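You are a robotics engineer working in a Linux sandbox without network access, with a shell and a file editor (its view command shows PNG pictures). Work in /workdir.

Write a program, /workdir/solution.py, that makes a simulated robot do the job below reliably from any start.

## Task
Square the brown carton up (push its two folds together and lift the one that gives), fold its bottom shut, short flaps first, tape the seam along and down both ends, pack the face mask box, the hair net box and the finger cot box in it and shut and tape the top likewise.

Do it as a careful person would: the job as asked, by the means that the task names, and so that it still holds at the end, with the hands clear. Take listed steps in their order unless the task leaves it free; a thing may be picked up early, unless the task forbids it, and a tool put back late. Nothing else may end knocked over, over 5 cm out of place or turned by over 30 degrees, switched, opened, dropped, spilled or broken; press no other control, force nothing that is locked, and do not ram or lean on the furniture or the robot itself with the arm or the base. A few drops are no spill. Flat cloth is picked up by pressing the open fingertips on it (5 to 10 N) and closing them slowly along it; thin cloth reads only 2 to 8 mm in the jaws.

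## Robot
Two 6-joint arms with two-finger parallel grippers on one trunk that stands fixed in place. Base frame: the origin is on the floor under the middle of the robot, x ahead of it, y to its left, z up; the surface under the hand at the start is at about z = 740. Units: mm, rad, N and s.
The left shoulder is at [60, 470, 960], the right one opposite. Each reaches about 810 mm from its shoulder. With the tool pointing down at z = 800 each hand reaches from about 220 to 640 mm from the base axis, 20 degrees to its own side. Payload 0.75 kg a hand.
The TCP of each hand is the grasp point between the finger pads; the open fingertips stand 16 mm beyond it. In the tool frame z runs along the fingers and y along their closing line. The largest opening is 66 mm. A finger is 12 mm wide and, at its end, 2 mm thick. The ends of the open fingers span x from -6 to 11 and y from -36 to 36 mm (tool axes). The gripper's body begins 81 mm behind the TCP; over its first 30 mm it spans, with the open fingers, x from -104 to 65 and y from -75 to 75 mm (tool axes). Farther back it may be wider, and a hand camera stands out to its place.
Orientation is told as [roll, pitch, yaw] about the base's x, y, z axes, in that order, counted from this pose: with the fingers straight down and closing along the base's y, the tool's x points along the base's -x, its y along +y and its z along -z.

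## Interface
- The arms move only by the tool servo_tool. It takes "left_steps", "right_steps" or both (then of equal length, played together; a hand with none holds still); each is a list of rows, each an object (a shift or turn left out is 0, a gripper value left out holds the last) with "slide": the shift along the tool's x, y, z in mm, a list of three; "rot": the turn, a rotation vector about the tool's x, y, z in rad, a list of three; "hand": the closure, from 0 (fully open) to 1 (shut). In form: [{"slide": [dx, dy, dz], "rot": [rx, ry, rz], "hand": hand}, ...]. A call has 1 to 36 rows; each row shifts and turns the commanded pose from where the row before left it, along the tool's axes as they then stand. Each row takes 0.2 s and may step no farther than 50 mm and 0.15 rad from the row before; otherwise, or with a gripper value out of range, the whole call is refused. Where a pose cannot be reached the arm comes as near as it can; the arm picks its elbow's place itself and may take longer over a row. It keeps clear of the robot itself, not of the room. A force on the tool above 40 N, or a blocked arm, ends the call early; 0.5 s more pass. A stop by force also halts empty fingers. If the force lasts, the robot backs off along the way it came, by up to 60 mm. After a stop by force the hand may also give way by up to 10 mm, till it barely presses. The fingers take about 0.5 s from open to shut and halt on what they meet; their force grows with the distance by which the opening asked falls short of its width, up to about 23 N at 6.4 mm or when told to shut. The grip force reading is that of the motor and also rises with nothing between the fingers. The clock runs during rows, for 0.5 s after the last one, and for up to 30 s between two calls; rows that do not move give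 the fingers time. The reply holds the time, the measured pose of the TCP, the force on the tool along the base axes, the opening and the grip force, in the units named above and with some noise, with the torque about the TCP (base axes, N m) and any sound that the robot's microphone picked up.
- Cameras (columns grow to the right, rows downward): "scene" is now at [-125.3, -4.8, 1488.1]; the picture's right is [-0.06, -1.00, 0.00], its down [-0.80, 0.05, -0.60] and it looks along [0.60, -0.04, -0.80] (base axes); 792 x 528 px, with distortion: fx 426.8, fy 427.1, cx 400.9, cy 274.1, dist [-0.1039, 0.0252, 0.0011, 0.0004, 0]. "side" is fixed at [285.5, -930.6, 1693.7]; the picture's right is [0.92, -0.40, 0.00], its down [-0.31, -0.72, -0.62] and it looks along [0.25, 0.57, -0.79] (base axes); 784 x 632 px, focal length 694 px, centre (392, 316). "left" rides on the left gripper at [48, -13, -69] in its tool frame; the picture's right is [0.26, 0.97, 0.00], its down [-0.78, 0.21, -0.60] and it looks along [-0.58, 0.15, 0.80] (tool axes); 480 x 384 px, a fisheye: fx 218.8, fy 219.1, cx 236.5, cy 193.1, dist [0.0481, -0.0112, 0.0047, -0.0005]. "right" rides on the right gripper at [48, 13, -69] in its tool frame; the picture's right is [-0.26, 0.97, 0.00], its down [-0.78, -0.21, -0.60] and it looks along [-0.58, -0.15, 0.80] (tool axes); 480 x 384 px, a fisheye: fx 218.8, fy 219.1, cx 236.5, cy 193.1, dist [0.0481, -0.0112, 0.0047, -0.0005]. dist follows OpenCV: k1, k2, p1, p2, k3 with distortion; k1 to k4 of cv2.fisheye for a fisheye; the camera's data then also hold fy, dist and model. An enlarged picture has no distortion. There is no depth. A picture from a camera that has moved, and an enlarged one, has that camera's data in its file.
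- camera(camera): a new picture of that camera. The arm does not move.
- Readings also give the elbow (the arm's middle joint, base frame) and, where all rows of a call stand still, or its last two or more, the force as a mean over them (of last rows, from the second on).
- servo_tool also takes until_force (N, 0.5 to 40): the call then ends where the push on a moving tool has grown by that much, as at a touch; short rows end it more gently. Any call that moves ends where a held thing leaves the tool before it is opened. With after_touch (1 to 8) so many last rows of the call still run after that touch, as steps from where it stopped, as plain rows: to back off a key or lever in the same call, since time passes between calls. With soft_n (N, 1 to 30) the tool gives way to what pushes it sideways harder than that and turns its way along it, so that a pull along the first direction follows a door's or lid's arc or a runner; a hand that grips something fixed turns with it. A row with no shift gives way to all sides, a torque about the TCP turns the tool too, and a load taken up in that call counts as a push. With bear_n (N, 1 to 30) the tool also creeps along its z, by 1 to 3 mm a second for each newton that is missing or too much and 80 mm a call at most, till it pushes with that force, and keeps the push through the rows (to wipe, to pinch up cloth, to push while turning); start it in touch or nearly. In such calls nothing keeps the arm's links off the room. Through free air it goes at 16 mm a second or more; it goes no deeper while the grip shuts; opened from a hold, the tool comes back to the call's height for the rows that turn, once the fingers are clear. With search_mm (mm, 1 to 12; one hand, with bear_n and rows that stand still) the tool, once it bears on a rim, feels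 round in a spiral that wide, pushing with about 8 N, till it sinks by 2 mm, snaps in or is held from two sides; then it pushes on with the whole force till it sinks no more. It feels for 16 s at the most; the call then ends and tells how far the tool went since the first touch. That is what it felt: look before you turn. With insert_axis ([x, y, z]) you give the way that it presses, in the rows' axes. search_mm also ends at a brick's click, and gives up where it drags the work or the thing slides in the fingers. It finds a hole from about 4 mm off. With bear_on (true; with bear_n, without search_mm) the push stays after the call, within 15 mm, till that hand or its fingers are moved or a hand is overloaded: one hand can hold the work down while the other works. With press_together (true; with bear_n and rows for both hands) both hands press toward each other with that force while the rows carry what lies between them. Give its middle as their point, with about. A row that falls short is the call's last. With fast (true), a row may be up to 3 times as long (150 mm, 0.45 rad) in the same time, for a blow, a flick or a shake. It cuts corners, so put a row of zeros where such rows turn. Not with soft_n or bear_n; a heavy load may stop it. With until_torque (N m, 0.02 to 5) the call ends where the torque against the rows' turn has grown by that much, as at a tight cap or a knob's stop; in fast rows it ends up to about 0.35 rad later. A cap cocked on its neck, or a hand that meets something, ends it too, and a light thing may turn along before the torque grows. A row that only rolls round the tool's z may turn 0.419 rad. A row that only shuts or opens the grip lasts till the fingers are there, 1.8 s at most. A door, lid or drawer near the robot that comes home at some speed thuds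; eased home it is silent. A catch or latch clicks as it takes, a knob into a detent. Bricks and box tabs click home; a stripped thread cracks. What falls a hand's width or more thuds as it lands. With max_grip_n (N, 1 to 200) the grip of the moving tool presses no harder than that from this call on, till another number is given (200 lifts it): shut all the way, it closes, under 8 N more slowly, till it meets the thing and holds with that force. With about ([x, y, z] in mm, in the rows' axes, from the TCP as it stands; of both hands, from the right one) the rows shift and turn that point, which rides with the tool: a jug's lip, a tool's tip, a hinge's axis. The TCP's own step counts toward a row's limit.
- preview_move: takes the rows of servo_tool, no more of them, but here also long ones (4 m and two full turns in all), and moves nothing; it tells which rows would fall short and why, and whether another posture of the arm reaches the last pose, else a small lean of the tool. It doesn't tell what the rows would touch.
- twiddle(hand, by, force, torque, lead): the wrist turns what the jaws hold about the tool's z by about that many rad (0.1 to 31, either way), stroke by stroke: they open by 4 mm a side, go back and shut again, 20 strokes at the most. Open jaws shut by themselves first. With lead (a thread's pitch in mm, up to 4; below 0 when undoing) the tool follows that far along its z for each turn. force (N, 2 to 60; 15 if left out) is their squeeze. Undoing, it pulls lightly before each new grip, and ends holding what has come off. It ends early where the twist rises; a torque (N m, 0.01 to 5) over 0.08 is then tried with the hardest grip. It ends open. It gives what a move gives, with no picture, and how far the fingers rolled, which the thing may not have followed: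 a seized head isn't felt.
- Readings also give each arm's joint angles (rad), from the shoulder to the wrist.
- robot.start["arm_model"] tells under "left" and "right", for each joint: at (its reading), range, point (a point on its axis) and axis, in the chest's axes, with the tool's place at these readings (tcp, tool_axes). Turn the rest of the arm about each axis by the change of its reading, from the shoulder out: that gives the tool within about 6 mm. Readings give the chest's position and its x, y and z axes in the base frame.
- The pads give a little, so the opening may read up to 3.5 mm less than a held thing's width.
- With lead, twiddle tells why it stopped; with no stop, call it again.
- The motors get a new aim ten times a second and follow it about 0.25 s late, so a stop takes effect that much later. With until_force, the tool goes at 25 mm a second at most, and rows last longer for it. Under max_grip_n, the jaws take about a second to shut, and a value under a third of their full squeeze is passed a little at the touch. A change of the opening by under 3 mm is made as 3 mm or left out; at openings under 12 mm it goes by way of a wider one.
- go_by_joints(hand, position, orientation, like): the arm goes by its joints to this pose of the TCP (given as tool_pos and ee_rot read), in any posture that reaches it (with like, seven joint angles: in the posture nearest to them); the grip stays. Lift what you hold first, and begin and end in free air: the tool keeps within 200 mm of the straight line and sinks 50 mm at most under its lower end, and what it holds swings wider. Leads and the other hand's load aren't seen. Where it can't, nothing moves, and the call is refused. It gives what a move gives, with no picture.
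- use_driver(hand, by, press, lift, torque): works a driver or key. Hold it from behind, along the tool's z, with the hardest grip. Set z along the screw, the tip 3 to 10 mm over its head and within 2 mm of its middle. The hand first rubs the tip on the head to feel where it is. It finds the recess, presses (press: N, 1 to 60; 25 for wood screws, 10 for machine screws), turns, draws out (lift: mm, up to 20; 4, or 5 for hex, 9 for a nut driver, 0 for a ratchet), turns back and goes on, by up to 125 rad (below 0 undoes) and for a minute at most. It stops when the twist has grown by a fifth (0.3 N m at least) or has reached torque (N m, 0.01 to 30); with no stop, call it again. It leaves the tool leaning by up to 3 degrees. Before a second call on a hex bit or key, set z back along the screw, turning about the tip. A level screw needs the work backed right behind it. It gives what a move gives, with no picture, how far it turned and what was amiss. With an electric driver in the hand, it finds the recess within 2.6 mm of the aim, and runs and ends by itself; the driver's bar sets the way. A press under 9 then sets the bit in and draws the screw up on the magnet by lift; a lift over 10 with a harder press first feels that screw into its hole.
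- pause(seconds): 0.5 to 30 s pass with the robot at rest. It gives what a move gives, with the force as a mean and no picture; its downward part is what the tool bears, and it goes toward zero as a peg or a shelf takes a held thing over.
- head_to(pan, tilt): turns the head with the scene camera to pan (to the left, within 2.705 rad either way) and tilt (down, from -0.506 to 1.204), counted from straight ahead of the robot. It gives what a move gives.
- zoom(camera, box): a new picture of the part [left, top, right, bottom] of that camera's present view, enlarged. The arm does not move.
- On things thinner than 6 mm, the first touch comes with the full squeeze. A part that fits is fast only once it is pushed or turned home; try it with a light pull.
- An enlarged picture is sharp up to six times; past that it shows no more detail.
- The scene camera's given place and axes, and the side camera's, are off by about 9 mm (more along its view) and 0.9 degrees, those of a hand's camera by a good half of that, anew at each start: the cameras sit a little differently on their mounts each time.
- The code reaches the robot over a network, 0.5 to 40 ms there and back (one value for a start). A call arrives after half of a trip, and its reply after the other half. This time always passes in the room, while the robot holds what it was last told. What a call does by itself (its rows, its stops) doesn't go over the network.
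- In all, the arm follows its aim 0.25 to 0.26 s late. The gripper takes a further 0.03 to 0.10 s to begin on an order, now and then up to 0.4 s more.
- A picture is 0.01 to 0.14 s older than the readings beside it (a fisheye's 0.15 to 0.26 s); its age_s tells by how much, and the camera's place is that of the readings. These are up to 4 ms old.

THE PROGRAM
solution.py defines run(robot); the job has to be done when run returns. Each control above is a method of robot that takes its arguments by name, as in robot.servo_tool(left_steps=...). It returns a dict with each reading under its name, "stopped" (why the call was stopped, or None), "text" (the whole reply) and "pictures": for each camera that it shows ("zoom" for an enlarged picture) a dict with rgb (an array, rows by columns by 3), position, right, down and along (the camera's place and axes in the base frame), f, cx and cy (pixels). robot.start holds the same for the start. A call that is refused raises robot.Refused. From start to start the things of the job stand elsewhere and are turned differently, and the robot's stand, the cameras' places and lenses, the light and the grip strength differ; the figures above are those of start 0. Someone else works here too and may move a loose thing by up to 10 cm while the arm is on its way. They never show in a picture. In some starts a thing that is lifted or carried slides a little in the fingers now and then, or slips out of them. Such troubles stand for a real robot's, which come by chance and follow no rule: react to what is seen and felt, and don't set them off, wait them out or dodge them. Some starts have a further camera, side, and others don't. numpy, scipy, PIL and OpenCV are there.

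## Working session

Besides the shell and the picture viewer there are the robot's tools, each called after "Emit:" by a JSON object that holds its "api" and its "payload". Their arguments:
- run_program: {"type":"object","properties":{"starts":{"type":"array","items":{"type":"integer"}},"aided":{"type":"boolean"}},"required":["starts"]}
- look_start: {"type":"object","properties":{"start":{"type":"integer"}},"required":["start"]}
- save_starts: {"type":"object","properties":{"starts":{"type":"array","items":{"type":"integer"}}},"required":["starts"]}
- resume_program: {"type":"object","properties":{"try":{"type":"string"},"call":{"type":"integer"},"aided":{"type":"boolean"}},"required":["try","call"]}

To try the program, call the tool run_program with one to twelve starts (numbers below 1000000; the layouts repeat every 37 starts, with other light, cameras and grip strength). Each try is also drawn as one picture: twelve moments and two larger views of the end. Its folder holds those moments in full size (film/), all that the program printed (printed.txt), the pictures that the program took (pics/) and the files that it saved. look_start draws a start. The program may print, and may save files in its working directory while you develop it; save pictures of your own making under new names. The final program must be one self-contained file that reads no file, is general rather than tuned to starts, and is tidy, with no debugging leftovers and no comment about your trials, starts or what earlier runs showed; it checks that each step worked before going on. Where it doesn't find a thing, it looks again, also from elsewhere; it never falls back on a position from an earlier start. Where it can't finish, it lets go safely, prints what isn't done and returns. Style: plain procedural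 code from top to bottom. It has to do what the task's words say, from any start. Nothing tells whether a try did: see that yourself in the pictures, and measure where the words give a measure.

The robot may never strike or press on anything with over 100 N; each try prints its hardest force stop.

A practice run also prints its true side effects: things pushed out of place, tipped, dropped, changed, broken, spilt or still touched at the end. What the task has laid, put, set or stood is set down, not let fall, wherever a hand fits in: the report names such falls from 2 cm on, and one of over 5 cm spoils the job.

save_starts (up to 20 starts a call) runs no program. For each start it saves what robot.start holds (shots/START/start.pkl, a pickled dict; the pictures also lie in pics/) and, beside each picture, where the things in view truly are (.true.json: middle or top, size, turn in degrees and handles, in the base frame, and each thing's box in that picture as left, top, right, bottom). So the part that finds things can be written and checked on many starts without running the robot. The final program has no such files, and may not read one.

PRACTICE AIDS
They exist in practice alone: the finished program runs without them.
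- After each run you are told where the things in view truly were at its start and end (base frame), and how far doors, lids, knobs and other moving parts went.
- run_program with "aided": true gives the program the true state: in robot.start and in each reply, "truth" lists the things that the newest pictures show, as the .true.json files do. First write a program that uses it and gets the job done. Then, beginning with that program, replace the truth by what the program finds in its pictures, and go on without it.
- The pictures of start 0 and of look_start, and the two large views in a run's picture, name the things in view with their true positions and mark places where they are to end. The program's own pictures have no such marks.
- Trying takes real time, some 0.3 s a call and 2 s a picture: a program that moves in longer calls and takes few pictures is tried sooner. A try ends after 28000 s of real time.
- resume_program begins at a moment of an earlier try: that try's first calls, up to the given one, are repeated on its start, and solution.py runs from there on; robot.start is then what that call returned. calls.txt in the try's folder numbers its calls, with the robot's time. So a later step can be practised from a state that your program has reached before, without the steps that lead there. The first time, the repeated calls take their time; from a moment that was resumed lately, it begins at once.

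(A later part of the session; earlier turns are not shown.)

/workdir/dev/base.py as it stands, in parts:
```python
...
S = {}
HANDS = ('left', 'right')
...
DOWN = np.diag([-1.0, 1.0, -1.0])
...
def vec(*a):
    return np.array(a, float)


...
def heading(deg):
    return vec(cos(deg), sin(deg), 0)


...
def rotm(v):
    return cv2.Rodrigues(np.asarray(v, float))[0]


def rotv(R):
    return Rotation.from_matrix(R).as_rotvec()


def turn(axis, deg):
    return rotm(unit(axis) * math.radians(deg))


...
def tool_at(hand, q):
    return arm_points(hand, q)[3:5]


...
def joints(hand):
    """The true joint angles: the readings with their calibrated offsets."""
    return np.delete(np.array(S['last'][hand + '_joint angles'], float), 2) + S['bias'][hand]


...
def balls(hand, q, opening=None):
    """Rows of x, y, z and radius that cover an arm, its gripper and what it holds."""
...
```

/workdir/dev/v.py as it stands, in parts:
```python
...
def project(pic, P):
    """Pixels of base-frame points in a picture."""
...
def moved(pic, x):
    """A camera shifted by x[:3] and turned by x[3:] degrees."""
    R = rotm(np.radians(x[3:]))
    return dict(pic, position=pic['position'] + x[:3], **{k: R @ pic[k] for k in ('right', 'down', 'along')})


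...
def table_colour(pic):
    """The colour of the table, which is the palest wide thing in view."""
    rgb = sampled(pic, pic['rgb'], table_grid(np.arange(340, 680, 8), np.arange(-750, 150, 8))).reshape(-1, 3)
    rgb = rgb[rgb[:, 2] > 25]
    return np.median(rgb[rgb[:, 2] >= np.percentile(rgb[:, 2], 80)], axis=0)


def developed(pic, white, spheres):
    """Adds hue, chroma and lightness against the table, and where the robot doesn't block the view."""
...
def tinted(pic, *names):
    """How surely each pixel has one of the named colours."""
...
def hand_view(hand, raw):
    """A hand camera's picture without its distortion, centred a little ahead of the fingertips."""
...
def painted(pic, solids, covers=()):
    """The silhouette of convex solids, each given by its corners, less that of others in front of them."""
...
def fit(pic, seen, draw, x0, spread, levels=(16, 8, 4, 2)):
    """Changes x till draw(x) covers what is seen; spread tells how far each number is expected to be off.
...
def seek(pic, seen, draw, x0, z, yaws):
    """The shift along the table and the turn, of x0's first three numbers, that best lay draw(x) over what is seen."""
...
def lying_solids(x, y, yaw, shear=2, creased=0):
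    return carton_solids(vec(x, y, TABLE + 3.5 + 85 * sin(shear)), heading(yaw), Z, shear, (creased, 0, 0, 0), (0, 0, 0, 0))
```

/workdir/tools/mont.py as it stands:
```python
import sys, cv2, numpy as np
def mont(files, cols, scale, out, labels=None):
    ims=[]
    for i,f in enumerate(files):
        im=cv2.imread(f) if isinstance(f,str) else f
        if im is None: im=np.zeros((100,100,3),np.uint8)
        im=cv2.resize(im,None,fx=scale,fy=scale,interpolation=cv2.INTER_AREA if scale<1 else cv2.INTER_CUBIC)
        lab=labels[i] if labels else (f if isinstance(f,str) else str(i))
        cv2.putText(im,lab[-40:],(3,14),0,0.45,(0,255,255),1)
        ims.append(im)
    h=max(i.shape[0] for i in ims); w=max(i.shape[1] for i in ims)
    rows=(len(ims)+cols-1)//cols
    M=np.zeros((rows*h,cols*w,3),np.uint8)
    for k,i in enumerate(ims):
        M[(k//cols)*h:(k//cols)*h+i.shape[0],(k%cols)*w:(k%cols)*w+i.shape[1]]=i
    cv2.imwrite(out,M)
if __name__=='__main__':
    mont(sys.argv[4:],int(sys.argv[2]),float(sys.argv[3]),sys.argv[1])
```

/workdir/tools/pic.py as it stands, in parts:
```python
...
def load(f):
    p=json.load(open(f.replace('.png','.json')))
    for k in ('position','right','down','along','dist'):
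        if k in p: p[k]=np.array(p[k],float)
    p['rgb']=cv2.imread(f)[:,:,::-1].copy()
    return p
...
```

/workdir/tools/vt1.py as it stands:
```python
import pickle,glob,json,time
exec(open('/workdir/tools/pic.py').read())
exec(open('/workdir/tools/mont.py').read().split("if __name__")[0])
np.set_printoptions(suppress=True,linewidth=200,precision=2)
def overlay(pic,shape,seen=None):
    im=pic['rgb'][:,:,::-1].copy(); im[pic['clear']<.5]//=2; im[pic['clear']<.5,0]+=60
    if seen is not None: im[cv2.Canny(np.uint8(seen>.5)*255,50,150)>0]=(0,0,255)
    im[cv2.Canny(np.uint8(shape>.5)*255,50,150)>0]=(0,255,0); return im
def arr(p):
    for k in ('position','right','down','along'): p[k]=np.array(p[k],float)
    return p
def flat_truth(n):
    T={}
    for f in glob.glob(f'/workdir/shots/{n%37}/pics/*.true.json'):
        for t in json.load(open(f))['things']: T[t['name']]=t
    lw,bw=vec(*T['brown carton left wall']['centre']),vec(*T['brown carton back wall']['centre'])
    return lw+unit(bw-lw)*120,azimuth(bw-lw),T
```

Emit:
{"api": "run_program", "payload": {"starts": [11,3,6,17,25,35], "aided": true}}

```text
start 11: the program ran to its end; ended at 105 s after 55 calls; force stops 0; side effects: none; picture: runs/079_start11/film.png
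truly, at the start (base frame, mm): brown carton middle [353.0, -135.0, 742.0], turned -90.0 degrees; face mask box middle [528.0, 151.0, 765.0], turned -90.0 degrees; brown carton inside top [308.0, -135.0, 828.0], turned -90.0 degrees; hair net box middle [440.0, 151.0, 763.0], turned -90.0 degrees; finger cot box middle [354.0, 151.0, 761.0], turned -90.0 degrees; order tray middle [440.0, 151.0, 745.0], turned -90.0 degrees; brown carton back wall middle [353.0, -305.0, 752.0], turned to 178.0 degrees (shut 90.0, open 0.0); brown carton left wall middle [353.0, -100.0, 749.0], turned to 2.0 degrees (shut 90.0, open 0.0); brown carton back top flap middle [447.0, -305.0, 752.0], turned to 0.0 degrees (shut 90.0, open 0.0); brown carton back bottom flap middle [259.0, -305.0, 752.0], turned to 0.0 degrees (shut 90.0, open 0.0); brown carton right wall middle [353.0, -340.0, 745.0], turned to 2.0 degrees (shut 90.0, open 0.0); brown carton front top flap middle [447.0, -135.0, 742.0], turned to 0.0 degrees (shut 90.0, open 0.0); brown carton front bottom flap middle [259.0, -135.0, 742.0], turned to 0.0 degrees (shut 90.0, open 0.0); brown carton left top flap middle [443.0, -100.0, 749.0], turned to 0.0 degrees (shut 90.0, open 0.0); brown carton left bottom flap middle [263.0, -100.0, 749.0], turned to 0.0 degrees (shut 90.0, open 0.0); brown carton right top flap middle [443.0, -340.0, 745.0], turned to -0.0 degrees (shut 90.0, open 0.0)
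truly, at the end (base frame, mm): brown carton middle [353.0, -135.0, 742.0], turned -90.0 degrees; face mask box middle [528.0, 151.0, 765.0], turned -90.0 degrees; brown carton inside top [308.0, -135.0, 828.0], turned -90.0 degrees; hair net box middle [440.0, 151.0, 763.0], turned -90.0 degrees; finger cot box middle [354.0, 151.0, 761.0], turned -90.0 degrees; red tape gun middle [373.0, -550.0, 769.0], turned 0.0 degrees; brown carton right wall middle [353.0, -340.0, 745.0], turned to 2.0 degrees (shut 90.0, open 0.0); brown carton right bottom flap middle [263.0, -340.0, 745.0], turned to -0.0 degrees (shut 90.0, open 0.0); brown carton right top flap middle [443.0, -340.0, 745.0], turned to -0.0 degrees (shut 90.0, open 0.0); brown carton back wall middle [353.0, -305.0, 752.0], turned to 178.0 degrees (shut 90.0, open 0.0); brown carton back bottom flap middle [259.0, -305.0, 752.0], turned to 0.0 degrees (shut 90.0, open 0.0); brown carton back top flap middle [447.0, -305.0, 752.0], turned to 0.0 degrees (shut 90.0, open 0.0)
truly, parts that move: brown carton back wall turns from 90 (shut) to 0 (open) degrees: 178 at the start, 178 to 178 on the way, 178 at the end; brown carton left wall turns from 90 (shut) to 0 (open) degrees: 2 at the start, 2 to 2 on the way, 2 at the end; brown carton back top flap turns from 90 (shut) to 0 (open) degrees: 0 at the start, 0 to 0 on the way, 0 at the end; brown carton back bottom flap turns from 90 (shut) to 0 (open) degrees: 0 at the start, 0 to 0 on the way, 0 at the end; brown carton right wall turns from 90 (shut) to 0 (open) degrees: 2 at the start, 2 to 2 on the way, 2 at the end; brown carton front top flap turns from 90 (shut) to 0 (open) degrees: 0 at the start, 0 to 0 on the way, 0 at the end; brown carton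 front bottom flap turns from 90 (shut) to 0 (open) degrees: 0 at the start, 0 to 0 on the way, 0 at the end; brown carton left top flap turns from 90 (shut) to 0 (open) degrees: 0 at the start, 0 to 0 on the way, 0 at the end
# left 245
# right 884

start 3: the program ran to its end; ended at 108 s after 57 calls; force stops 0; side effects: none; picture: runs/079_start3/film.png
truly, at the start (base frame, mm): brown carton middle [261.0, -124.0, 742.0], turned -85.0 degrees; face mask box middle [300.0, 184.0, 765.0], turned 109.0 degrees; brown carton inside top [216.0, -128.0, 828.0], turned -85.0 degrees; hair net box middle [384.0, 213.0, 763.0], turned 109.0 degrees; finger cot box middle [465.0, 241.0, 761.0], turned 109.0 degrees; brown carton left top flap middle [347.0, -82.0, 749.0], turned to 0.0 degrees (shut 90.0, open 0.0); brown carton front top flap middle [354.0, -117.0, 742.0], turned to 0.0 degrees (shut 90.0, open 0.0); brown carton left wall middle [258.0, -89.0, 749.0], turned to 2.0 degrees (shut 90.0, open 0.0); brown carton back top flap middle [368.0, -286.0, 752.0], turned to 0.0 degrees (shut 90.0, open 0.0); brown carton back wall middle [274.0, -294.0, 752.0], turned to 178.0 degrees (shut 90.0, open 0.0); brown carton left bottom flap middle [168.0, -97.0, 749.0], turned to 0.0 degrees (shut 90.0, open 0.0); brown carton front bottom flap middle [167.0, -132.0, 742.0], turned to 0.0 degrees (shut 90.0, open 0.0); brown carton back bottom flap middle [180.0, -301.0, 752.0], turned to 0.0 degrees (shut 90.0, open 0.0); order tray middle [384.0, 213.0, 745.0], turned 109.0 degrees; red tape gun middle [320.0, -487.0, 769.0], turned 25.0 degrees
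truly, at the end (base frame, mm): brown carton middle [261.0, -124.0, 742.0], turned -85.0 degrees; face mask box middle [300.0, 184.0, 765.0], turned 109.0 degrees; brown carton inside top [216.0, -128.0, 828.0], turned -85.0 degrees; hair net box middle [384.0, 213.0, 763.0], turned 109.0 degrees; finger cot box middle [465.0, 241.0, 761.0], turned 109.0 degrees; red tape gun middle [320.0, -487.0, 769.0], turned 25.0 degrees; brown carton right wall middle [277.0, -329.0, 745.0], turned to 2.0 degrees (shut 90.0, open 0.0); brown carton back top flap middle [368.0, -286.0, 752.0], turned to 0.0 degrees (shut 90.0, open 0.0); brown carton back wall middle [274.0, -294.0, 752.0], turned to 178.0 degrees (shut 90.0, open 0.0); brown carton right bottom flap middle [187.0, -336.0, 745.0], turned to -0.0 degrees (shut 90.0, open 0.0); brown carton back bottom flap middle [180.0, -301.0, 752.0], turned to 0.0 degrees (shut 90.0, open 0.0); carton leaflet middle [723.0, -592.0, 873.0], turned -104.0 degrees
truly, parts that move: brown carton left top flap turns from 90 (shut) to 0 (open) degrees: 0 at the start, 0 to 0 on the way, 0 at the end; brown carton front top flap turns from 90 (shut) to 0 (open) degrees: 0 at the start, 0 to 0 on the way, 0 at the end; brown carton left wall turns from 90 (shut) to 0 (open) degrees: 2 at the start, 2 to 2 on the way, 2 at the end; brown carton back top flap turns from 90 (shut) to 0 (open) degrees: 0 at the start, 0 to 0 on the way, 0 at the end; brown carton back wall turns from 90 (shut) to 0 (open) degrees: 178 at the start, 178 to 178 on the way, 178 at the end; brown carton left bottom flap turns from 90 (shut) to 0 (open) degrees: 0 at the start, 0 to 0 on the way, 0 at the end; brown carton front bottom flap turns from 90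 (shut) to 0 (open) degrees: 0 at the start, 0 to 0 on the way, 0 at the end; brown carton back bottom flap turns from 90 (shut) to 0 (open) degrees: 0 at the start, 0 to 0 on the way, 0 at the end
solution.py:719: UserWarning: Optimal rotation is not uniquely or poorly defined for the given sets of vectors.
  R = Rotation.align_vectors(B - B.mean(0), A - A.mean(0))[0].as_matrix()
# left 223
# right 698

start 6: the program ran to its end; ended at 107 s after 56 calls; force stops 0; side effects: none; picture: runs/079_start6/film.png
truly, at the start (base frame, mm): brown carton middle [366.0, -172.0, 742.0], turned -79.0 degrees; face mask box middle [350.0, 175.0, 765.0], turned 66.0 degrees; brown carton inside top [322.0, -181.0, 828.0], turned -79.0 degrees; hair net box middle [431.0, 139.0, 763.0], turned 66.0 degrees; finger cot box middle [509.0, 104.0, 761.0], turned 66.0 degrees; brown carton back top flap middle [492.0, -320.0, 752.0], turned to 0.0 degrees (shut 90.0, open 0.0); brown carton back wall middle [400.0, -339.0, 752.0], turned to 178.0 degrees (shut 90.0, open 0.0); brown carton right top flap middle [495.0, -355.0, 745.0], turned to -0.0 degrees (shut 90.0, open 0.0); brown carton right wall middle [407.0, -373.0, 745.0], turned to 2.0 degrees (shut 90.0, open 0.0); brown carton back bottom flap middle [308.0, -357.0, 752.0], turned to 0.0 degrees (shut 90.0, open 0.0); brown carton right bottom flap middle [318.0, -391.0, 745.0], turned to -0.0 degrees (shut 90.0, open 0.0); brown carton front top flap middle [458.0, -154.0, 742.0], turned to 0.0 degrees (shut 90.0, open 0.0); order tray middle [431.0, 139.0, 745.0], turned 66.0 degrees; red tape gun middle [423.0, -578.0, 769.0], turned -11.0 degrees; brown carton left top flap middle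 [447.0, -120.0, 749.0], turned to 0.0 degrees (shut 90.0, open 0.0); brown carton left wall middle [359.0, -138.0, 749.0], turned to 2.0 degrees (shut 90.0, open 0.0)
truly, at the end (base frame, mm): brown carton middle [366.0, -172.0, 742.0], turned -79.0 degrees; face mask box middle [350.0, 175.0, 765.0], turned 66.0 degrees; brown carton inside top [322.0, -181.0, 828.0], turned -79.0 degrees; hair net box middle [431.0, 139.0, 763.0], turned 66.0 degrees; finger cot box middle [509.0, 104.0, 761.0], turned 66.0 degrees; red tape gun middle [423.0, -578.0, 769.0], turned -11.0 degrees; brown carton right bottom flap middle [318.0, -391.0, 745.0], turned to -0.0 degrees (shut 90.0, open 0.0); brown carton back bottom flap middle [308.0, -357.0, 752.0], turned to 0.0 degrees (shut 90.0, open 0.0); brown carton right wall middle [407.0, -373.0, 745.0], turned to 2.0 degrees (shut 90.0, open 0.0); brown carton back wall middle [400.0, -339.0, 752.0], turned to 178.0 degrees (shut 90.0, open 0.0); brown carton right top flap middle [495.0, -355.0, 745.0], turned to -0.0 degrees (shut 90.0, open 0.0); brown carton back top flap middle [492.0, -320.0, 752.0], turned to 0.0 degrees (shut 90.0, open 0.0)
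truly, parts that move: brown carton back top flap turns from 90 (shut) to 0 (open) degrees: 0 at the start, 0 to 0 on the way, 0 at the end; brown carton back wall turns from 90 (shut) to 0 (open) degrees: 178 at the start, 178 to 178 on the way, 178 at the end; brown carton right top flap turns from 90 (shut) to 0 (open) degrees: -0 at the start, -0 to -0 on the way, -0 at the end; brown carton right wall turns from 90 (shut) to 0 (open) degrees: 2 at the start, 2 to 2 on the way, 2 at the end; brown carton back bottom flap turns from 90 (shut) to 0 (open) degrees: 0 at the start, 0 to 0 on the way, 0 at the end; brown carton right bottom flap turns from 90 (shut) to 0 (open) degrees: -0 at the start, -0 to -0 on the way, -0 at the end; brown carton front top flap turns from 90 (shut) to 0 (open) degrees: 0 at the start, 0 to 0 on the way, 0 at the end; brown carton left top flap turns from 90 (shut) to 0 (open) degrees: 0 at the start, 0 to 0 on the way, 0 at the end
# left 209
# right 955

start 17: the program ran to its end; ended at 103 s after 55 calls; force stops 0; side effects: none; picture: runs/079_start17/film.png
truly, at the start (base frame, mm): brown carton middle [389.0, -265.0, 742.0], turned -75.0 degrees; face mask box middle [463.0, -45.0, 765.0], turned -177.0 degrees; brown carton inside top [346.0, -277.0, 828.0], turned -75.0 degrees; hair net box middle [458.0, 43.0, 763.0], turned -177.0 degrees; finger cot box middle [453.0, 129.0, 761.0], turned -177.0 degrees; order tray middle [458.0, 43.0, 745.0], turned -177.0 degrees; brown carton front bottom flap middle [298.0, -290.0, 742.0], turned to 0.0 degrees (shut 90.0, open 0.0); brown carton back bottom flap middle [343.0, -454.0, 752.0], turned to 0.0 degrees (shut 90.0, open 0.0); brown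 carton left bottom flap middle [293.0, -255.0, 749.0], turned to 0.0 degrees (shut 90.0, open 0.0); brown carton back wall middle [434.0, -429.0, 752.0], turned to 178.0 degrees (shut 90.0, open 0.0); brown carton left wall middle [379.0, -231.0, 749.0], turned to 2.0 degrees (shut 90.0, open 0.0); brown carton front top flap middle [479.0, -240.0, 742.0], turned to 0.0 degrees (shut 90.0, open 0.0); brown carton back top flap middle [524.0, -404.0, 752.0], turned to 0.0 degrees (shut 90.0, open 0.0); brown carton left top flap middle [466.0, -207.0, 749.0], turned to 0.0 degrees (shut 90.0, open 0.0); red tape gun middle [418.0, -667.0, 769.0], turned 20.0 degrees
truly, at the end (base frame, mm): brown carton middle [389.0, -265.0, 742.0], turned -75.0 degrees; face mask box middle [463.0, -45.0, 765.0], turned -177.0 degrees; brown carton inside top [346.0, -277.0, 828.0], turned -75.0 degrees; hair net box middle [458.0, 43.0, 763.0], turned -177.0 degrees; finger cot box middle [453.0, 129.0, 761.0], turned -177.0 degrees; red tape gun middle [418.0, -667.0, 769.0], turned 20.0 degrees; brown carton back bottom flap middle [343.0, -454.0, 752.0], turned to 0.0 degrees (shut 90.0, open 0.0); brown carton back wall middle [434.0, -429.0, 752.0], turned to 178.0 degrees (shut 90.0, open 0.0); brown carton back top flap middle [524.0, -404.0, 752.0], turned to 0.0 degrees (shut 90.0, open 0.0); brown carton front bottom flap middle [298.0, -290.0, 742.0], turned to 0.0 degrees (shut 90.0, open 0.0)
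truly, parts that move: brown carton front bottom flap turns from 90 (shut) to 0 (open) degrees: 0 at the start, 0 to 0 on the way, 0 at the end; brown carton back bottom flap turns from 90 (shut) to 0 (open) degrees: 0 at the start, 0 to 0 on the way, 0 at the end; brown carton left bottom flap turns from 90 (shut) to 0 (open) degrees: 0 at the start, 0 to 0 on the way, 0 at the end; brown carton back wall turns from 90 (shut) to 0 (open) degrees: 178 at the start, 178 to 178 on the way, 178 at the end; brown carton left wall turns from 90 (shut) to 0 (open) degrees: 2 at the start, 2 to 2 on the way, 2 at the end; brown carton front top flap turns from 90 (shut) to 0 (open) degrees: 0 at the start, 0 to 0 on the way, 0 at the end; brown carton back top flap turns from 90 (shut) to 0 (open) degrees: 0 at the start, 0 to 0 on the way, 0 at the end; brown carton left top flap turns from 90 (shut) to 0 (open) degrees: 0 at the start, 0 to 0 on the way, 0 at the end
# left 103
# right 1062

start 25: the program crashed; ended at 9 s after 6 calls; force stops 0; side effects: none; picture: runs/079_start25/film.png
truly, at the start (base frame, mm): face mask box middle [268.0, 247.0, 765.0], turned 99.0 degrees; brown carton inside top [335.0, -130.0, 828.0], turned 10.0 degrees; hair net box middle [354.0, 261.0, 763.0], turned 99.0 degrees; finger cot box middle [439.0, 276.0, 761.0], turned 99.0 degrees; order tray middle [354.0, 261.0, 745.0], turned 99.0 degrees; brown carton left wall middle [293.0, -92.0, 749.0], turned to 2.0 degrees (shut 90.0, open 0.0); brown carton left top flap middle [278.0, -3.0, 749.0], turned to 0.0 degrees (shut 90.0, open 0.0); brown carton left bottom flap middle [308.0, -180.0, 749.0], turned to 0.0 degrees (shut 90.0, open 0.0);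 brown carton front top flap middle [312.0, 7.0, 742.0], turned to 0.0 degrees (shut 90.0, open 0.0); brown carton front bottom flap middle [343.0, -178.0, 742.0], turned to 0.0 degrees (shut 90.0, open 0.0); brown carton back top flap middle [479.0, 35.0, 752.0], turned to 0.0 degrees (shut 90.0, open 0.0); brown carton back wall middle [495.0, -57.0, 752.0], turned to 178.0 degrees (shut 90.0, open 0.0); brown carton back bottom flap middle [511.0, -150.0, 752.0], turned to 0.0 degrees (shut 90.0, open 0.0); brown carton right bottom flap middle [545.0, -140.0, 745.0], turned to -0.0 degrees (shut 90.0, open 0.0)
truly, at the end (base frame, mm): brown carton middle [327.0, -86.0, 742.0], turned 10.0 degrees; face mask box middle [268.0, 247.0, 765.0], turned 99.0 degrees; brown carton inside top [335.0, -130.0, 828.0], turned 10.0 degrees; hair net box middle [354.0, 261.0, 763.0], turned 99.0 degrees; finger cot box middle [439.0, 276.0, 761.0], turned 99.0 degrees; red tape gun middle [335.0, -468.0, 769.0], turned 11.0 degrees
truly, parts that move: brown carton left wall turns from 90 (shut) to 0 (open) degrees: 2 at the start, 2 to 2 on the way, 2 at the end; brown carton left top flap turns from 90 (shut) to 0 (open) degrees: 0 at the start, 0 to 0 on the way, 0 at the end; brown carton left bottom flap turns from 90 (shut) to 0 (open) degrees: 0 at the start, 0 to 0 on the way, 0 at the end; brown carton front top flap turns from 90 (shut) to 0 (open) degrees: 0 at the start, 0 to 0 on the way, 0 at the end; brown carton front bottom flap turns from 90 (shut) to 0 (open) degrees: 0 at the start, 0 to 0 on the way, 0 at the end; brown carton back top flap turns from 90 (shut) to 0 (open) degrees: 0 at the start, 0 to 0 on the way, 0 at the end; brown carton back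 wall turns from 90 (shut) to 0 (open) degrees: 178 at the start, 178 to 178 on the way, 178 at the end; brown carton back bottom flap turns from 90 (shut) to 0 (open) degrees: 0 at the start, 0 to 0 on the way, 0 at the end
Traceback (most recent call last):
  File "solution.py", line 697, in run
    test(robot)
    ~~~~^^^^^^^
  File "solution.py", line 795, in test
    c = true_carton()[0] * vec(1, 1, 0) + Z * TABLE
        ~~~~~~~~~~~^^
  File "solution.py", line 708, in true_carton
    shear = next(t[n]['now'] if n != 'back wall' else 180 - t[n]['now'] for n in ('left wall', 'right wall', 'back wall') if n in t)
StopIteration

start 35: the program crashed; ended at 9 s after 6 calls; force stops 0; side effects: none; picture: runs/079_start35/film.png
truly, at the start (base frame, mm): brown carton middle [331.0, -70.0, 742.0], turned -72.0 degrees; face mask box middle [287.0, 335.0, 765.0], turned 1.0 degrees; brown carton inside top [288.0, -83.0, 828.0], turned -72.0 degrees; hair net box middle [288.0, 247.0, 763.0], turned 1.0 degrees; finger cot box middle [289.0, 161.0, 761.0], turned 1.0 degrees; order tray middle [288.0, 247.0, 745.0], turned 1.0 degrees; brown carton left bottom flap middle [234.0, -63.0, 749.0], turned to 0.0 degrees (shut 90.0, open 0.0); brown carton left wall middle [320.0, -36.0, 749.0], turned to 2.0 degrees (shut 90.0, open 0.0); brown carton front bottom flap middle [241.0, -98.0, 742.0], turned to 0.0 degrees (shut 90.0, open 0.0); brown carton left top flap middle [406.0, -9.0, 749.0], turned to 0.0 degrees (shut 90.0, open 0.0); brown carton front top flap middle [420.0, -41.0, 742.0], turned to 0.0 degrees (shut 90.0, open 0.0); brown carton back bottom flap middle [293.0, -260.0, 752.0], turned to 0.0 degrees (shut 90.0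, open 0.0); brown carton back wall middle [382.0, -232.0, 752.0], turned to 178.0 degrees (shut 90.0, open 0.0); brown carton back top flap middle [472.0, -203.0, 752.0], turned to 0.0 degrees (shut 90.0, open 0.0)
truly, at the end (base frame, mm): brown carton middle [331.0, -70.0, 742.0], turned -72.0 degrees; face mask box middle [287.0, 335.0, 765.0], turned 1.0 degrees; brown carton inside top [288.0, -83.0, 828.0], turned -72.0 degrees; hair net box middle [288.0, 247.0, 763.0], turned 1.0 degrees; finger cot box middle [289.0, 161.0, 761.0], turned 1.0 degrees; red tape gun middle [380.0, -426.0, 769.0], turned -12.0 degrees; brown carton right bottom flap middle [307.0, -292.0, 745.0], turned to -0.0 degrees (shut 90.0, open 0.0); brown carton back bottom flap middle [293.0, -260.0, 752.0], turned to 0.0 degrees (shut 90.0, open 0.0); brown carton right wall middle [393.0, -265.0, 745.0], turned to 2.0 degrees (shut 90.0, open 0.0)
truly, parts that move: brown carton left bottom flap turns from 90 (shut) to 0 (open) degrees: 0 at the start, 0 to 0 on the way, 0 at the end; brown carton left wall turns from 90 (shut) to 0 (open) degrees: 2 at the start, 2 to 2 on the way, 2 at the end; brown carton front bottom flap turns from 90 (shut) to 0 (open) degrees: 0 at the start, 0 to 0 on the way, 0 at the end; brown carton left top flap turns from 90 (shut) to 0 (open) degrees: 0 at the start, 0 to 0 on the way, 0 at the end; brown carton front top flap turns from 90 (shut) to 0 (open) degrees: 0 at the start, 0 to 0 on the way, 0 at the end; brown carton back bottom flap turns from 90 (shut) to 0 (open) degrees: 0 at the start, 0 to 0 on the way, 0 at the end; brown carton back wall turns from 90 (shut) to 0 (open) degrees: 178 at the start, 178 to 178 on the way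, 178 at the end; brown carton back top flap turns from 90 (shut) to 0 (open) degrees: 0 at the start, 0 to 0 on the way, 0 at the end
Traceback (most recent call last):
  File "solution.py", line 697, in run
    test(robot)
    ~~~~^^^^^^^
  File "solution.py", line 795, in test
    c = true_carton()[0] * vec(1, 1, 0) + Z * TABLE
        ~~~~~~~~~~~^^
  File "solution.py", line 708, in true_carton
    shear = next(t[n]['now'] if n != 'back wall' else 180 - t[n]['now'] for n in ('left wall', 'right wall', 'back wall') if n in t)
StopIteration
```

```bash
cd /workdir && cat > /tmp/a.py <<'E'
exec(open('/workdir/tools/vt1.py').read())
n=int(sys.argv[1]); ims=[]
D=pickle.load(open(f'runs/079_start{n}/data.pkl','rb'))
c,az,_=flat_truth(n); solids=lying_solids(*c[:2],az); out=[]
for h,q,ps,w,raw in D['wrist']:
    S['last']={h+'_tool_pos':ps[0],h+'_ee_rot':Rotation.from_matrix(ps[1]@DOWN).as_euler('xyz')}
    t=time.time(); pic=hand_view(h,raw); seen=np.maximum(tinted(pic,'card')-tinted(pic,'tape'),0)
    draw=lambda x: painted(moved(pic,x),solids)
    x,W,bad=fit(pic,seen,draw,np.zeros(6),(20,20,20,4,4,4),(24,12,6,3,2))
    print(h,x,np.sqrt(np.diag(np.linalg.inv(W+1e-6*np.eye(6)))),'%.3f'%bad,round(time.time()-t,2),np.linalg.norm(tool_at(h,q)[0]-ps[0]).round(2)); ims.append(overlay(pic,draw(x),seen))
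mont(ims,4,.55,'view/m.png')
E
python3 /tmp/a.py 11
```

```text
left [3.42 2.53 7.79 0.34 3.17 0.97] [3.53 1.5  1.87 0.22 0.57 0.29] 0.008 0.24 0.54
left [3.5  2.8  4.36 0.53 2.98 1.56] [2.32 2.25 1.87 0.35 0.36 0.23] 0.009 0.2 0.56
left [ 1.58  0.19 -1.23  0.06  1.43  3.43] [3.34 1.7  1.6  0.17 0.41 0.35] 0.007 0.2 0.29
left [ 2.9   2.43 -1.95 -0.21  2.46  3.59] [2.13 3.51 1.51 0.27 0.23 0.32] 0.006 0.2 0.42
left [-0.84 -1.    3.58 -1.34  3.09  1.84] [2.06 2.02 1.99 0.31 0.39 0.33] 0.009 0.21 0.71
left [ 3.    4.67 -3.74  0.6   2.85  2.68] [1.94 0.96 1.7  0.27 0.37 0.29] 0.006 0.22 0.55
left [-3.72  5.2  -2.58  1.03  2.48  2.49] [1.62 2.09 1.37 0.25 0.26 0.29] 0.006 0.2 0.54
left [ 4.92  7.3   4.36  0.62  3.74 -0.39] [2.11 2.51 1.32 0.24 0.34 0.18] 0.006 0.21 0.43
left [ 2.49  6.56  7.58 -1.85  3.67  0.4 ] [2.17 2.84 2.05 0.24 0.36 0.33] 0.016 0.22 0.24
left [ 1.26 -0.35  2.01 -2.13  4.02  1.02] [2.37 1.99 0.83 0.17 0.41 0.26] 0.005 0.2 0.71
right [ -1.76 -11.72   7.76  -0.21  -4.43   1.29] [3.31 2.07 3.92 0.35 0.6  0.34] 0.008 0.21 0.18
right [ 4.53 -7.22  8.26  2.88 -2.24  2.99] [2.59 2.11 2.53 0.29 0.35 0.29] 0.007 0.2 0.18
right [-0.01  2.72 12.3   1.51  0.9   4.56] [1.56 3.32 1.7  0.38 0.22 0.23] 0.007 0.19 0.31
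right [-6.32  0.17  6.94 -1.38  2.08  3.66] [2.1  1.89 1.34 0.21 0.35 0.34] 0.005 0.2 0.76
right [-7.64 -1.29  9.84 -0.29 -1.75  3.91] [2.88 2.33 1.34 0.3  0.42 0.27] 0.007 0.19 0.15
right [-1.55 -2.64 12.08 -0.11 -0.29  4.57] [2.46 3.54 1.68 0.29 0.24 0.38] 0.007 0.22 0.51
right [ 1.49 -5.71  9.94 -0.6  -2.12  3.38] [1.21 3.76 1.2  0.3  0.17 0.35] 0.007 0.2 0.36
right [-11.47   0.66   5.11  -2.09  -1.64   3.34] [2.09 1.75 1.19 0.18 0.31 0.27] 0.005 0.19 0.38
right [-5.56  4.97  4.75 -2.08  3.13  2.94] [1.79 2.5  1.91 0.28 0.42 0.34] 0.007 0.19 0.15
right [ 8.68  1.85  4.12  2.67 -1.09  3.61] [2.42 4.19 2.3  0.35 0.45 0.35] 0.009 0.21 0.33
```

View /workdir/view/m.png

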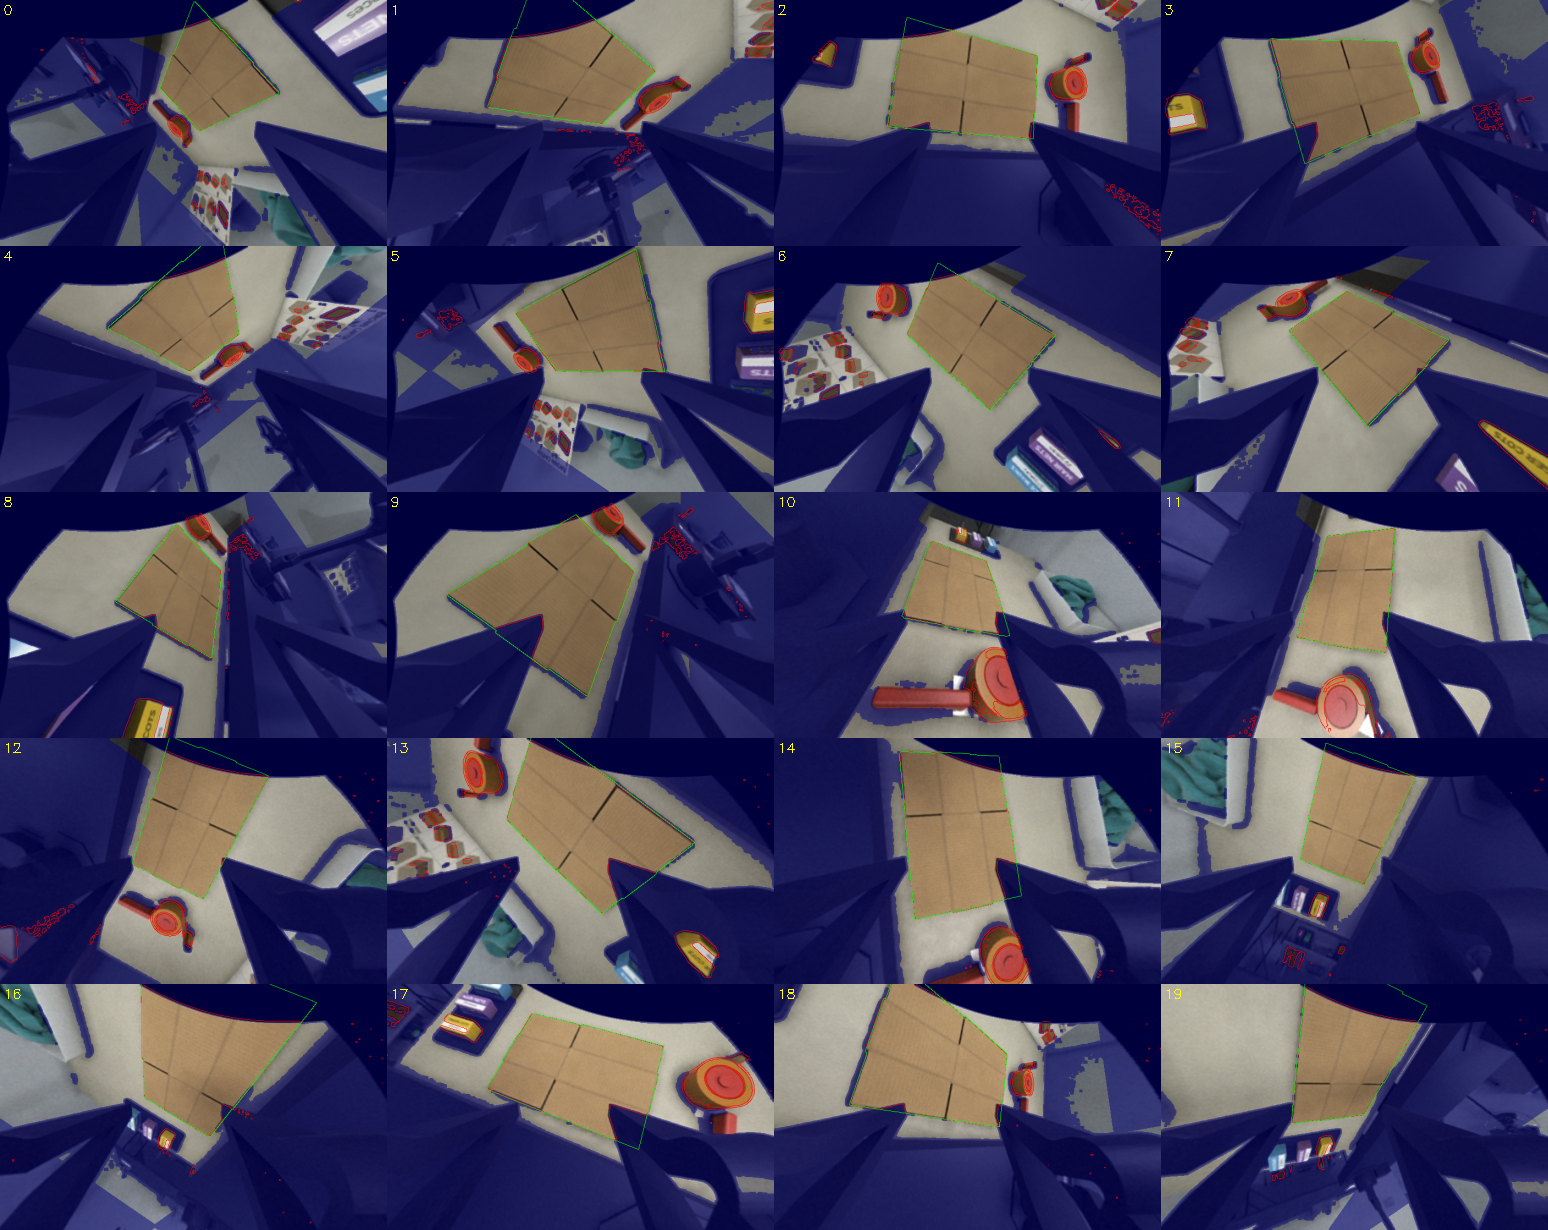

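```bash
cd /workdir && cat > dev/cal.py <<'E'

# ---------------------------------------------------------------- calibration

def card_in(pic):
    return np.maximum(tinted(pic, 'card') - tinted(pic, 'tape'), 0)


def sighting(pic, flat):
    """Where a camera truly is if the flat carton lies as given, as a change for moved, with a weight matrix; None if unsure."""
    solids = lying_solids(*flat)
    x, weight, bad = fit(pic, card_in(pic), lambda x: painted(moved(pic, x), solids), np.zeros(6), (20, 20, 20, 4, 4, 4), (24, 12, 6, 3, 2))
    spread = np.linalg.inv(weight + np.eye(6) * 1e-4) + np.diag([0.5] * 3 + [0.01] * 3)
    return (pic['position'], x, np.linalg.cholesky(np.linalg.inv(spread)).T) if bad < 0.1 else None


def adjust(flat, views):
    """Finds the joints' offsets and the cameras' places that best explain the sightings of the flat carton."""
    spread = np.r_[30, 30, 5, [7] * 3, [0.6] * 3, np.tile([3] * 3 + [0.4] * 3 + [1.2] * 3 + [3] * 3, 2)]
    pivot = vec(*flat[:2], 0)

    def misfit(x):
        back, out = turn(Z, -x[2] + 1e-9), [x / spread]
        for hand, q, (position, seen, weight) in views:
            if hand is None:
                p, R = position + x[3:6], rotm(np.radians(x[6:9]))
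            else:
                mount, bias = x[9:].reshape(2, 2, 6)[HANDS.index(hand)]
                (p0, R0), (p, R) = tool_at(hand, q), tool_at(hand, q + np.radians(bias))
                p, R = p + R @ (R0.T @ (position - p0) + mount[:3]), R @ rotm(np.radians(mount[3:])) @ R0.T
            out.append(weight @ (np.r_[pivot + back @ (p - pivot - vec(*x[:2], 0)) - position, np.degrees(rotv(back @ R))] - seen))
        return np.concatenate(out)

    best = least_squares(misfit, np.zeros(33), x_scale=spread, loss='soft_l1', f_scale=1.5, diff_step=1e-3)
    return best
E
cat > /tmp/a.py <<'E'
exec(open('/workdir/tools/vt1.py').read()+open('dev/cal.py').read())
for n in (11,3,6,17):
    D=pickle.load(open(f'runs/079_start{n}/data.pkl','rb')); S.update(last=D['last'],held={h:np.zeros((0,4)) for h in HANDS},bias={h:np.zeros(6) for h in HANDS})
    white=table_colour(D['full']); sp=np.vstack([balls(h,joints(h)) for h in HANDS])+vec(0,0,0,22)
    pic=developed(D['carton'],white,sp); seen=card_in(pic); draw=lambda x: painted(pic,lying_solids(*x))
    x=seek(pic,seen,draw,vec(420,-230,-90),750,range(-90,90,12)); flat=fit(pic,seen,draw,x,(30,30,8))[0]
    views=[(None,None,sighting(pic,flat))]
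    for h,q,ps,w,raw in D['wrist']:
        S['last']={h+'_tool_pos':ps[0],h+'_ee_rot':Rotation.from_matrix(ps[1]@DOWN).as_euler('xyz')}
        views.append((h,q,sighting(hand_view(h,raw),flat)))
    views=[v for v in views if v[2]]
    t=time.time(); r=adjust(flat,views); x=r.x; c,az,T=flat_truth(n); sd=np.sqrt(np.diag(np.linalg.inv(r.jac.T@r.jac)))
    print(n,len(views),'t%.1f'%(time.time()-t),'rms %.2f'%np.sqrt((r.fun[33:]**2).mean()),'flat err',flat[:2]-c[:2],'->',flat+x[:3]-np.r_[c[:2],az],'sd',sd[:3]); print(' scene',x[3:9],sd[3:9]);print(x[9:].reshape(2,12)); print(sd[9:21])
    pickle.dump((flat,views,x),open(f'runs/079_start{n}/views.pkl','wb'))
E
python3 /tmp/a.py
```

```text
11 21 t1.5 rms 1.13 flat err [ 3.19 16.  ] -> [-2.02  5.17 -0.42] sd [0.9  0.92 0.14]
 scene [-19.27 -14.55  -6.89  -0.15  -0.86   0.68] [1.77 2.22 1.52 0.15 0.14 0.2 ]
[[  0.86   3.41  -1.87  -0.68   0.04  -0.07  -0.74  -0.13  -0.16   1.15   2.28   1.85]
 [  0.85   0.11 -10.3   -0.16   0.28  -0.05   0.29  -0.22   0.2    0.96  -0.16  -3.79]]
[0.76 0.88 1.18 0.12 0.11 0.4  0.09 0.22 0.26 0.09 0.12 0.44]
3 20 t1.5 rms 3.31 flat err [ -2.6  -13.82] -> [ 1.12 -9.88  0.2 ] sd [1.41 1.14 0.21]
 scene [10.64 -1.41 11.64  0.62  0.62 -0.34] [2.7  2.93 2.14 0.2  0.17 0.29]
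[[ 4.23  4.06  4.31 -0.    0.74 -0.11  0.03 -0.09 -0.1   2.77 -3.04  3.66]
 [-6.09  1.02 -2.1   1.19  0.51 -0.07 -2.76  0.23 -0.39  2.55  1.23 -2.4 ]]
[0.96 1.03 1.69 0.14 0.15 0.41 0.13 0.26 0.28 0.11 0.11 0.48]
6 21 t1.5 rms 1.31 flat err [-20.13  -6.59] -> [-4.02 -2.36 -0.33] sd [0.78 0.93 0.13]
 scene [-6.03 -6.05  6.01  0.64 -0.95  0.51] [1.7  2.07 1.57 0.15 0.14 0.2 ]
[[  6.44   2.82 -13.73   0.19   0.18  -0.06   0.12   0.2   -0.2    1.72  -1.59   0.49]
 [ -5.01  -1.41   3.91  -0.05  -0.3   -0.03   0.01   0.13  -0.02  -0.58   0.78  -1.78]]
[0.75 0.91 1.27 0.11 0.1  0.4  0.07 0.23 0.27 0.08 0.09 0.43]
17 21 t1.8 rms 1.42 flat err [-13.94  17.14] -> [ 8.77 10.41 -0.17] sd [0.81 1.25 0.16]
 scene [-0.4   0.68 20.03 -0.41 -0.37  0.59] [1.75 1.85 1.43 0.13 0.13 0.2 ]
[[-3.44  2.1  -0.1  -0.33 -0.37  0.02 -0.87  0.21  0.53  1.65 -3.69 -2.26]
 [-2.11 -0.49  5.04 -0.11 -0.21  0.03 -0.28  0.1  -0.59  4.47 -2.5   2.03]]
[0.77 0.83 1.76 0.1  0.1  0.4  0.08 0.33 0.4  0.14 0.11 0.45]
```

```bash
cd /workdir && cat > /tmp/a.py <<'E'
exec(open('/workdir/tools/vt1.py').read()+open('dev/cal.py').read())
n=17
D=pickle.load(open(f'runs/079_start{n}/data.pkl','rb')); S.update(last=D['last'],held={h:np.zeros((0,4)) for h in HANDS},bias={h:np.zeros(6) for h in HANDS})
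flat,views,x=pickle.load(open(f'runs/079_start{n}/views.pkl','rb'))
white=table_colour(D['full']); sp=np.vstack([balls(h,joints(h)) for h in HANDS])+vec(0,0,0,22)
pics=[moved(developed(D['carton'],white,sp),views[0][2][1])]
for k in (1,5,12,16):
    h,q,ps,w,raw=D['wrist'][k]
    S['last']={h+'_tool_pos':ps[0],h+'_ee_rot':Rotation.from_matrix(ps[1]@DOWN).as_euler('xyz')}
    pics.append(moved(hand_view(h,raw),views[k+1][2][1]))
ims=[]; e=heading(flat[2]); a=np.cross(Z,e); c=vec(*flat[:2],748)
for pic in pics:
    for i,j in ((-205,-135),(-205,135),(-35,135),(205,135),(205,-135)):
        u=project(pic,c+e*i+a*j).astype(int); r=26 if pic is not pics[0] else 40; s=240/(2*r)
        M=np.array([[s,0,-(u[0]-r)*s],[0,s,-(u[1]-r)*s]])
        im=cv2.warpAffine(pic['rgb'][:,:,::-1].copy(),M,(240,240),flags=cv2.INTER_CUBIC)
        sn=cv2.warpAffine(card_in(pic),M,(240,240)); im[cv2.Canny(np.uint8(sn>.5)*255,50,150)>0]=(0,0,255)
        sn=cv2.warpAffine(painted(pic,lying_solids(*flat)),M,(240,240)); im[cv2.Canny(np.uint8(sn>.5)*255,50,150)>0]=(0,255,0)
        ims.append(im)
mont(ims,5,1,'view/m.png')
E
python3 /tmp/a.py; sed -n 1,121p dev/fit0.py | head -70
```

```text
LONG, SHORT, HALF, FLAP, CARD = 240.0, 170.0, 51.0, 86.0, 3.5


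def slab(centre, axes, half):
    return np.asarray(centre, float), np.asarray(axes, float), np.asarray(half, float)


def carton_slabs(shear, folds=np.zeros(8)):
    """Walls and flaps in the carton's own axes: x along the long walls, z from bottom to top, origin in the middle."""
    d = vec(math.cos(math.radians(shear)), math.sin(math.radians(shear)), 0)
    parts = []
    for k, (along, across, length, half) in enumerate(((X, -d * SHORT, LONG, HALF), (d, X * LONG, SHORT, HALF - 4), (-X, d * SHORT, LONG, HALF), (-d, -X * LONG, SHORT, HALF - 4))):
        out = np.cross(along, Z)
        mid = across / 2 + out * CARD / 2
        parts.append(slab(mid, [along, Z, out], [length / 2, half, CARD / 2]))
        for e, end in enumerate((-1, 1)):
            a = math.radians(folds[4 * e + k])
            up = end * Z * math.cos(a) - out * math.sin(a)
            parts.append(slab(mid + end * half * Z + up * FLAP / 2, [along, up, np.cross(along, up)], [length / 2 - 4, FLAP / 2, CARD / 2]))
    return parts


def placed(parts, p, R):
    return [(p + R @ c, A @ R.T, h) for c, A, h in parts]


EDGES = [(ax, s, t) for ax in range(3) for s in (-1, 1) for t in (-1, 1)]


def edge_layout(parts, gap):
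    """For each sample on the slabs' edges: its slab, its place in that slab and the edge's axis."""
    rows = []
    for i, (c, A, h) in enumerate(parts):
        for ax, s, t in EDGES:
            n = int(2 * h[ax] / gap)
            for k in range(n):
                rows.append([i, ax, *np.roll([(k + 0.5) / n * 2 - 1, s, t], ax)])
    rows = np.array(rows)
    return rows[:, 0].astype(int), rows[:, 1].astype(int), rows[:, 2:]


def edge_points(parts, layout):
    i, ax, local = layout
    C, A, H = (np.array(v)[i] for v in zip(*parts))
    return C + np.einsum('ni,nij->nj', local * H, A), A[np.arange(len(i)), ax]


def hits(parts, eye, d):
    """Distance along each ray to the nearest slab, infinite where it meets none."""
    C, A, H = (np.array(v) for v in zip(*parts))
    o = np.einsum('mij,mj->mi', A, eye - C)
    e = np.einsum('mij,nj->nmi', A, d) + 1e-12
    a, b = (-H - o) / e, (H - o) / e
    near, far = np.minimum(a, b).max(-1), np.maximum(a, b).min(-1)
    return np.where((near < far) & (near > 0), near, np.inf).min(1)


def outline(parts, layout, pic):
    """Samples on the silhouette, with their pixels and outward normals."""
    P, T = edge_points(parts, layout)
    eye = pic['position']
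    side = np.cross(P - eye, T)
    side /= np.linalg.norm(side, axis=1, keepdims=True) + 1e-9
    free = [np.isinf(hits(parts, eye, P + side * s - eye)) for s in (0.3, -0.3)]
    side[free[1]] *= -1
    keep = (free[0] != free[1]) & np.isinf(hits(parts, eye, P + side * 6 - eye)) & ((P - eye) @ pic['along'] > 20)
    u = project(pic, P)
    t = project(pic, P + T) - u
    n = np.column_stack([-t[:, 1], t[:, 0]]) / (np.linalg.norm(t, axis=1, keepdims=True) + 1e-9)
    n *= np.sign(((project(pic, P + side) - u) * n).sum(1))[:, None]
```

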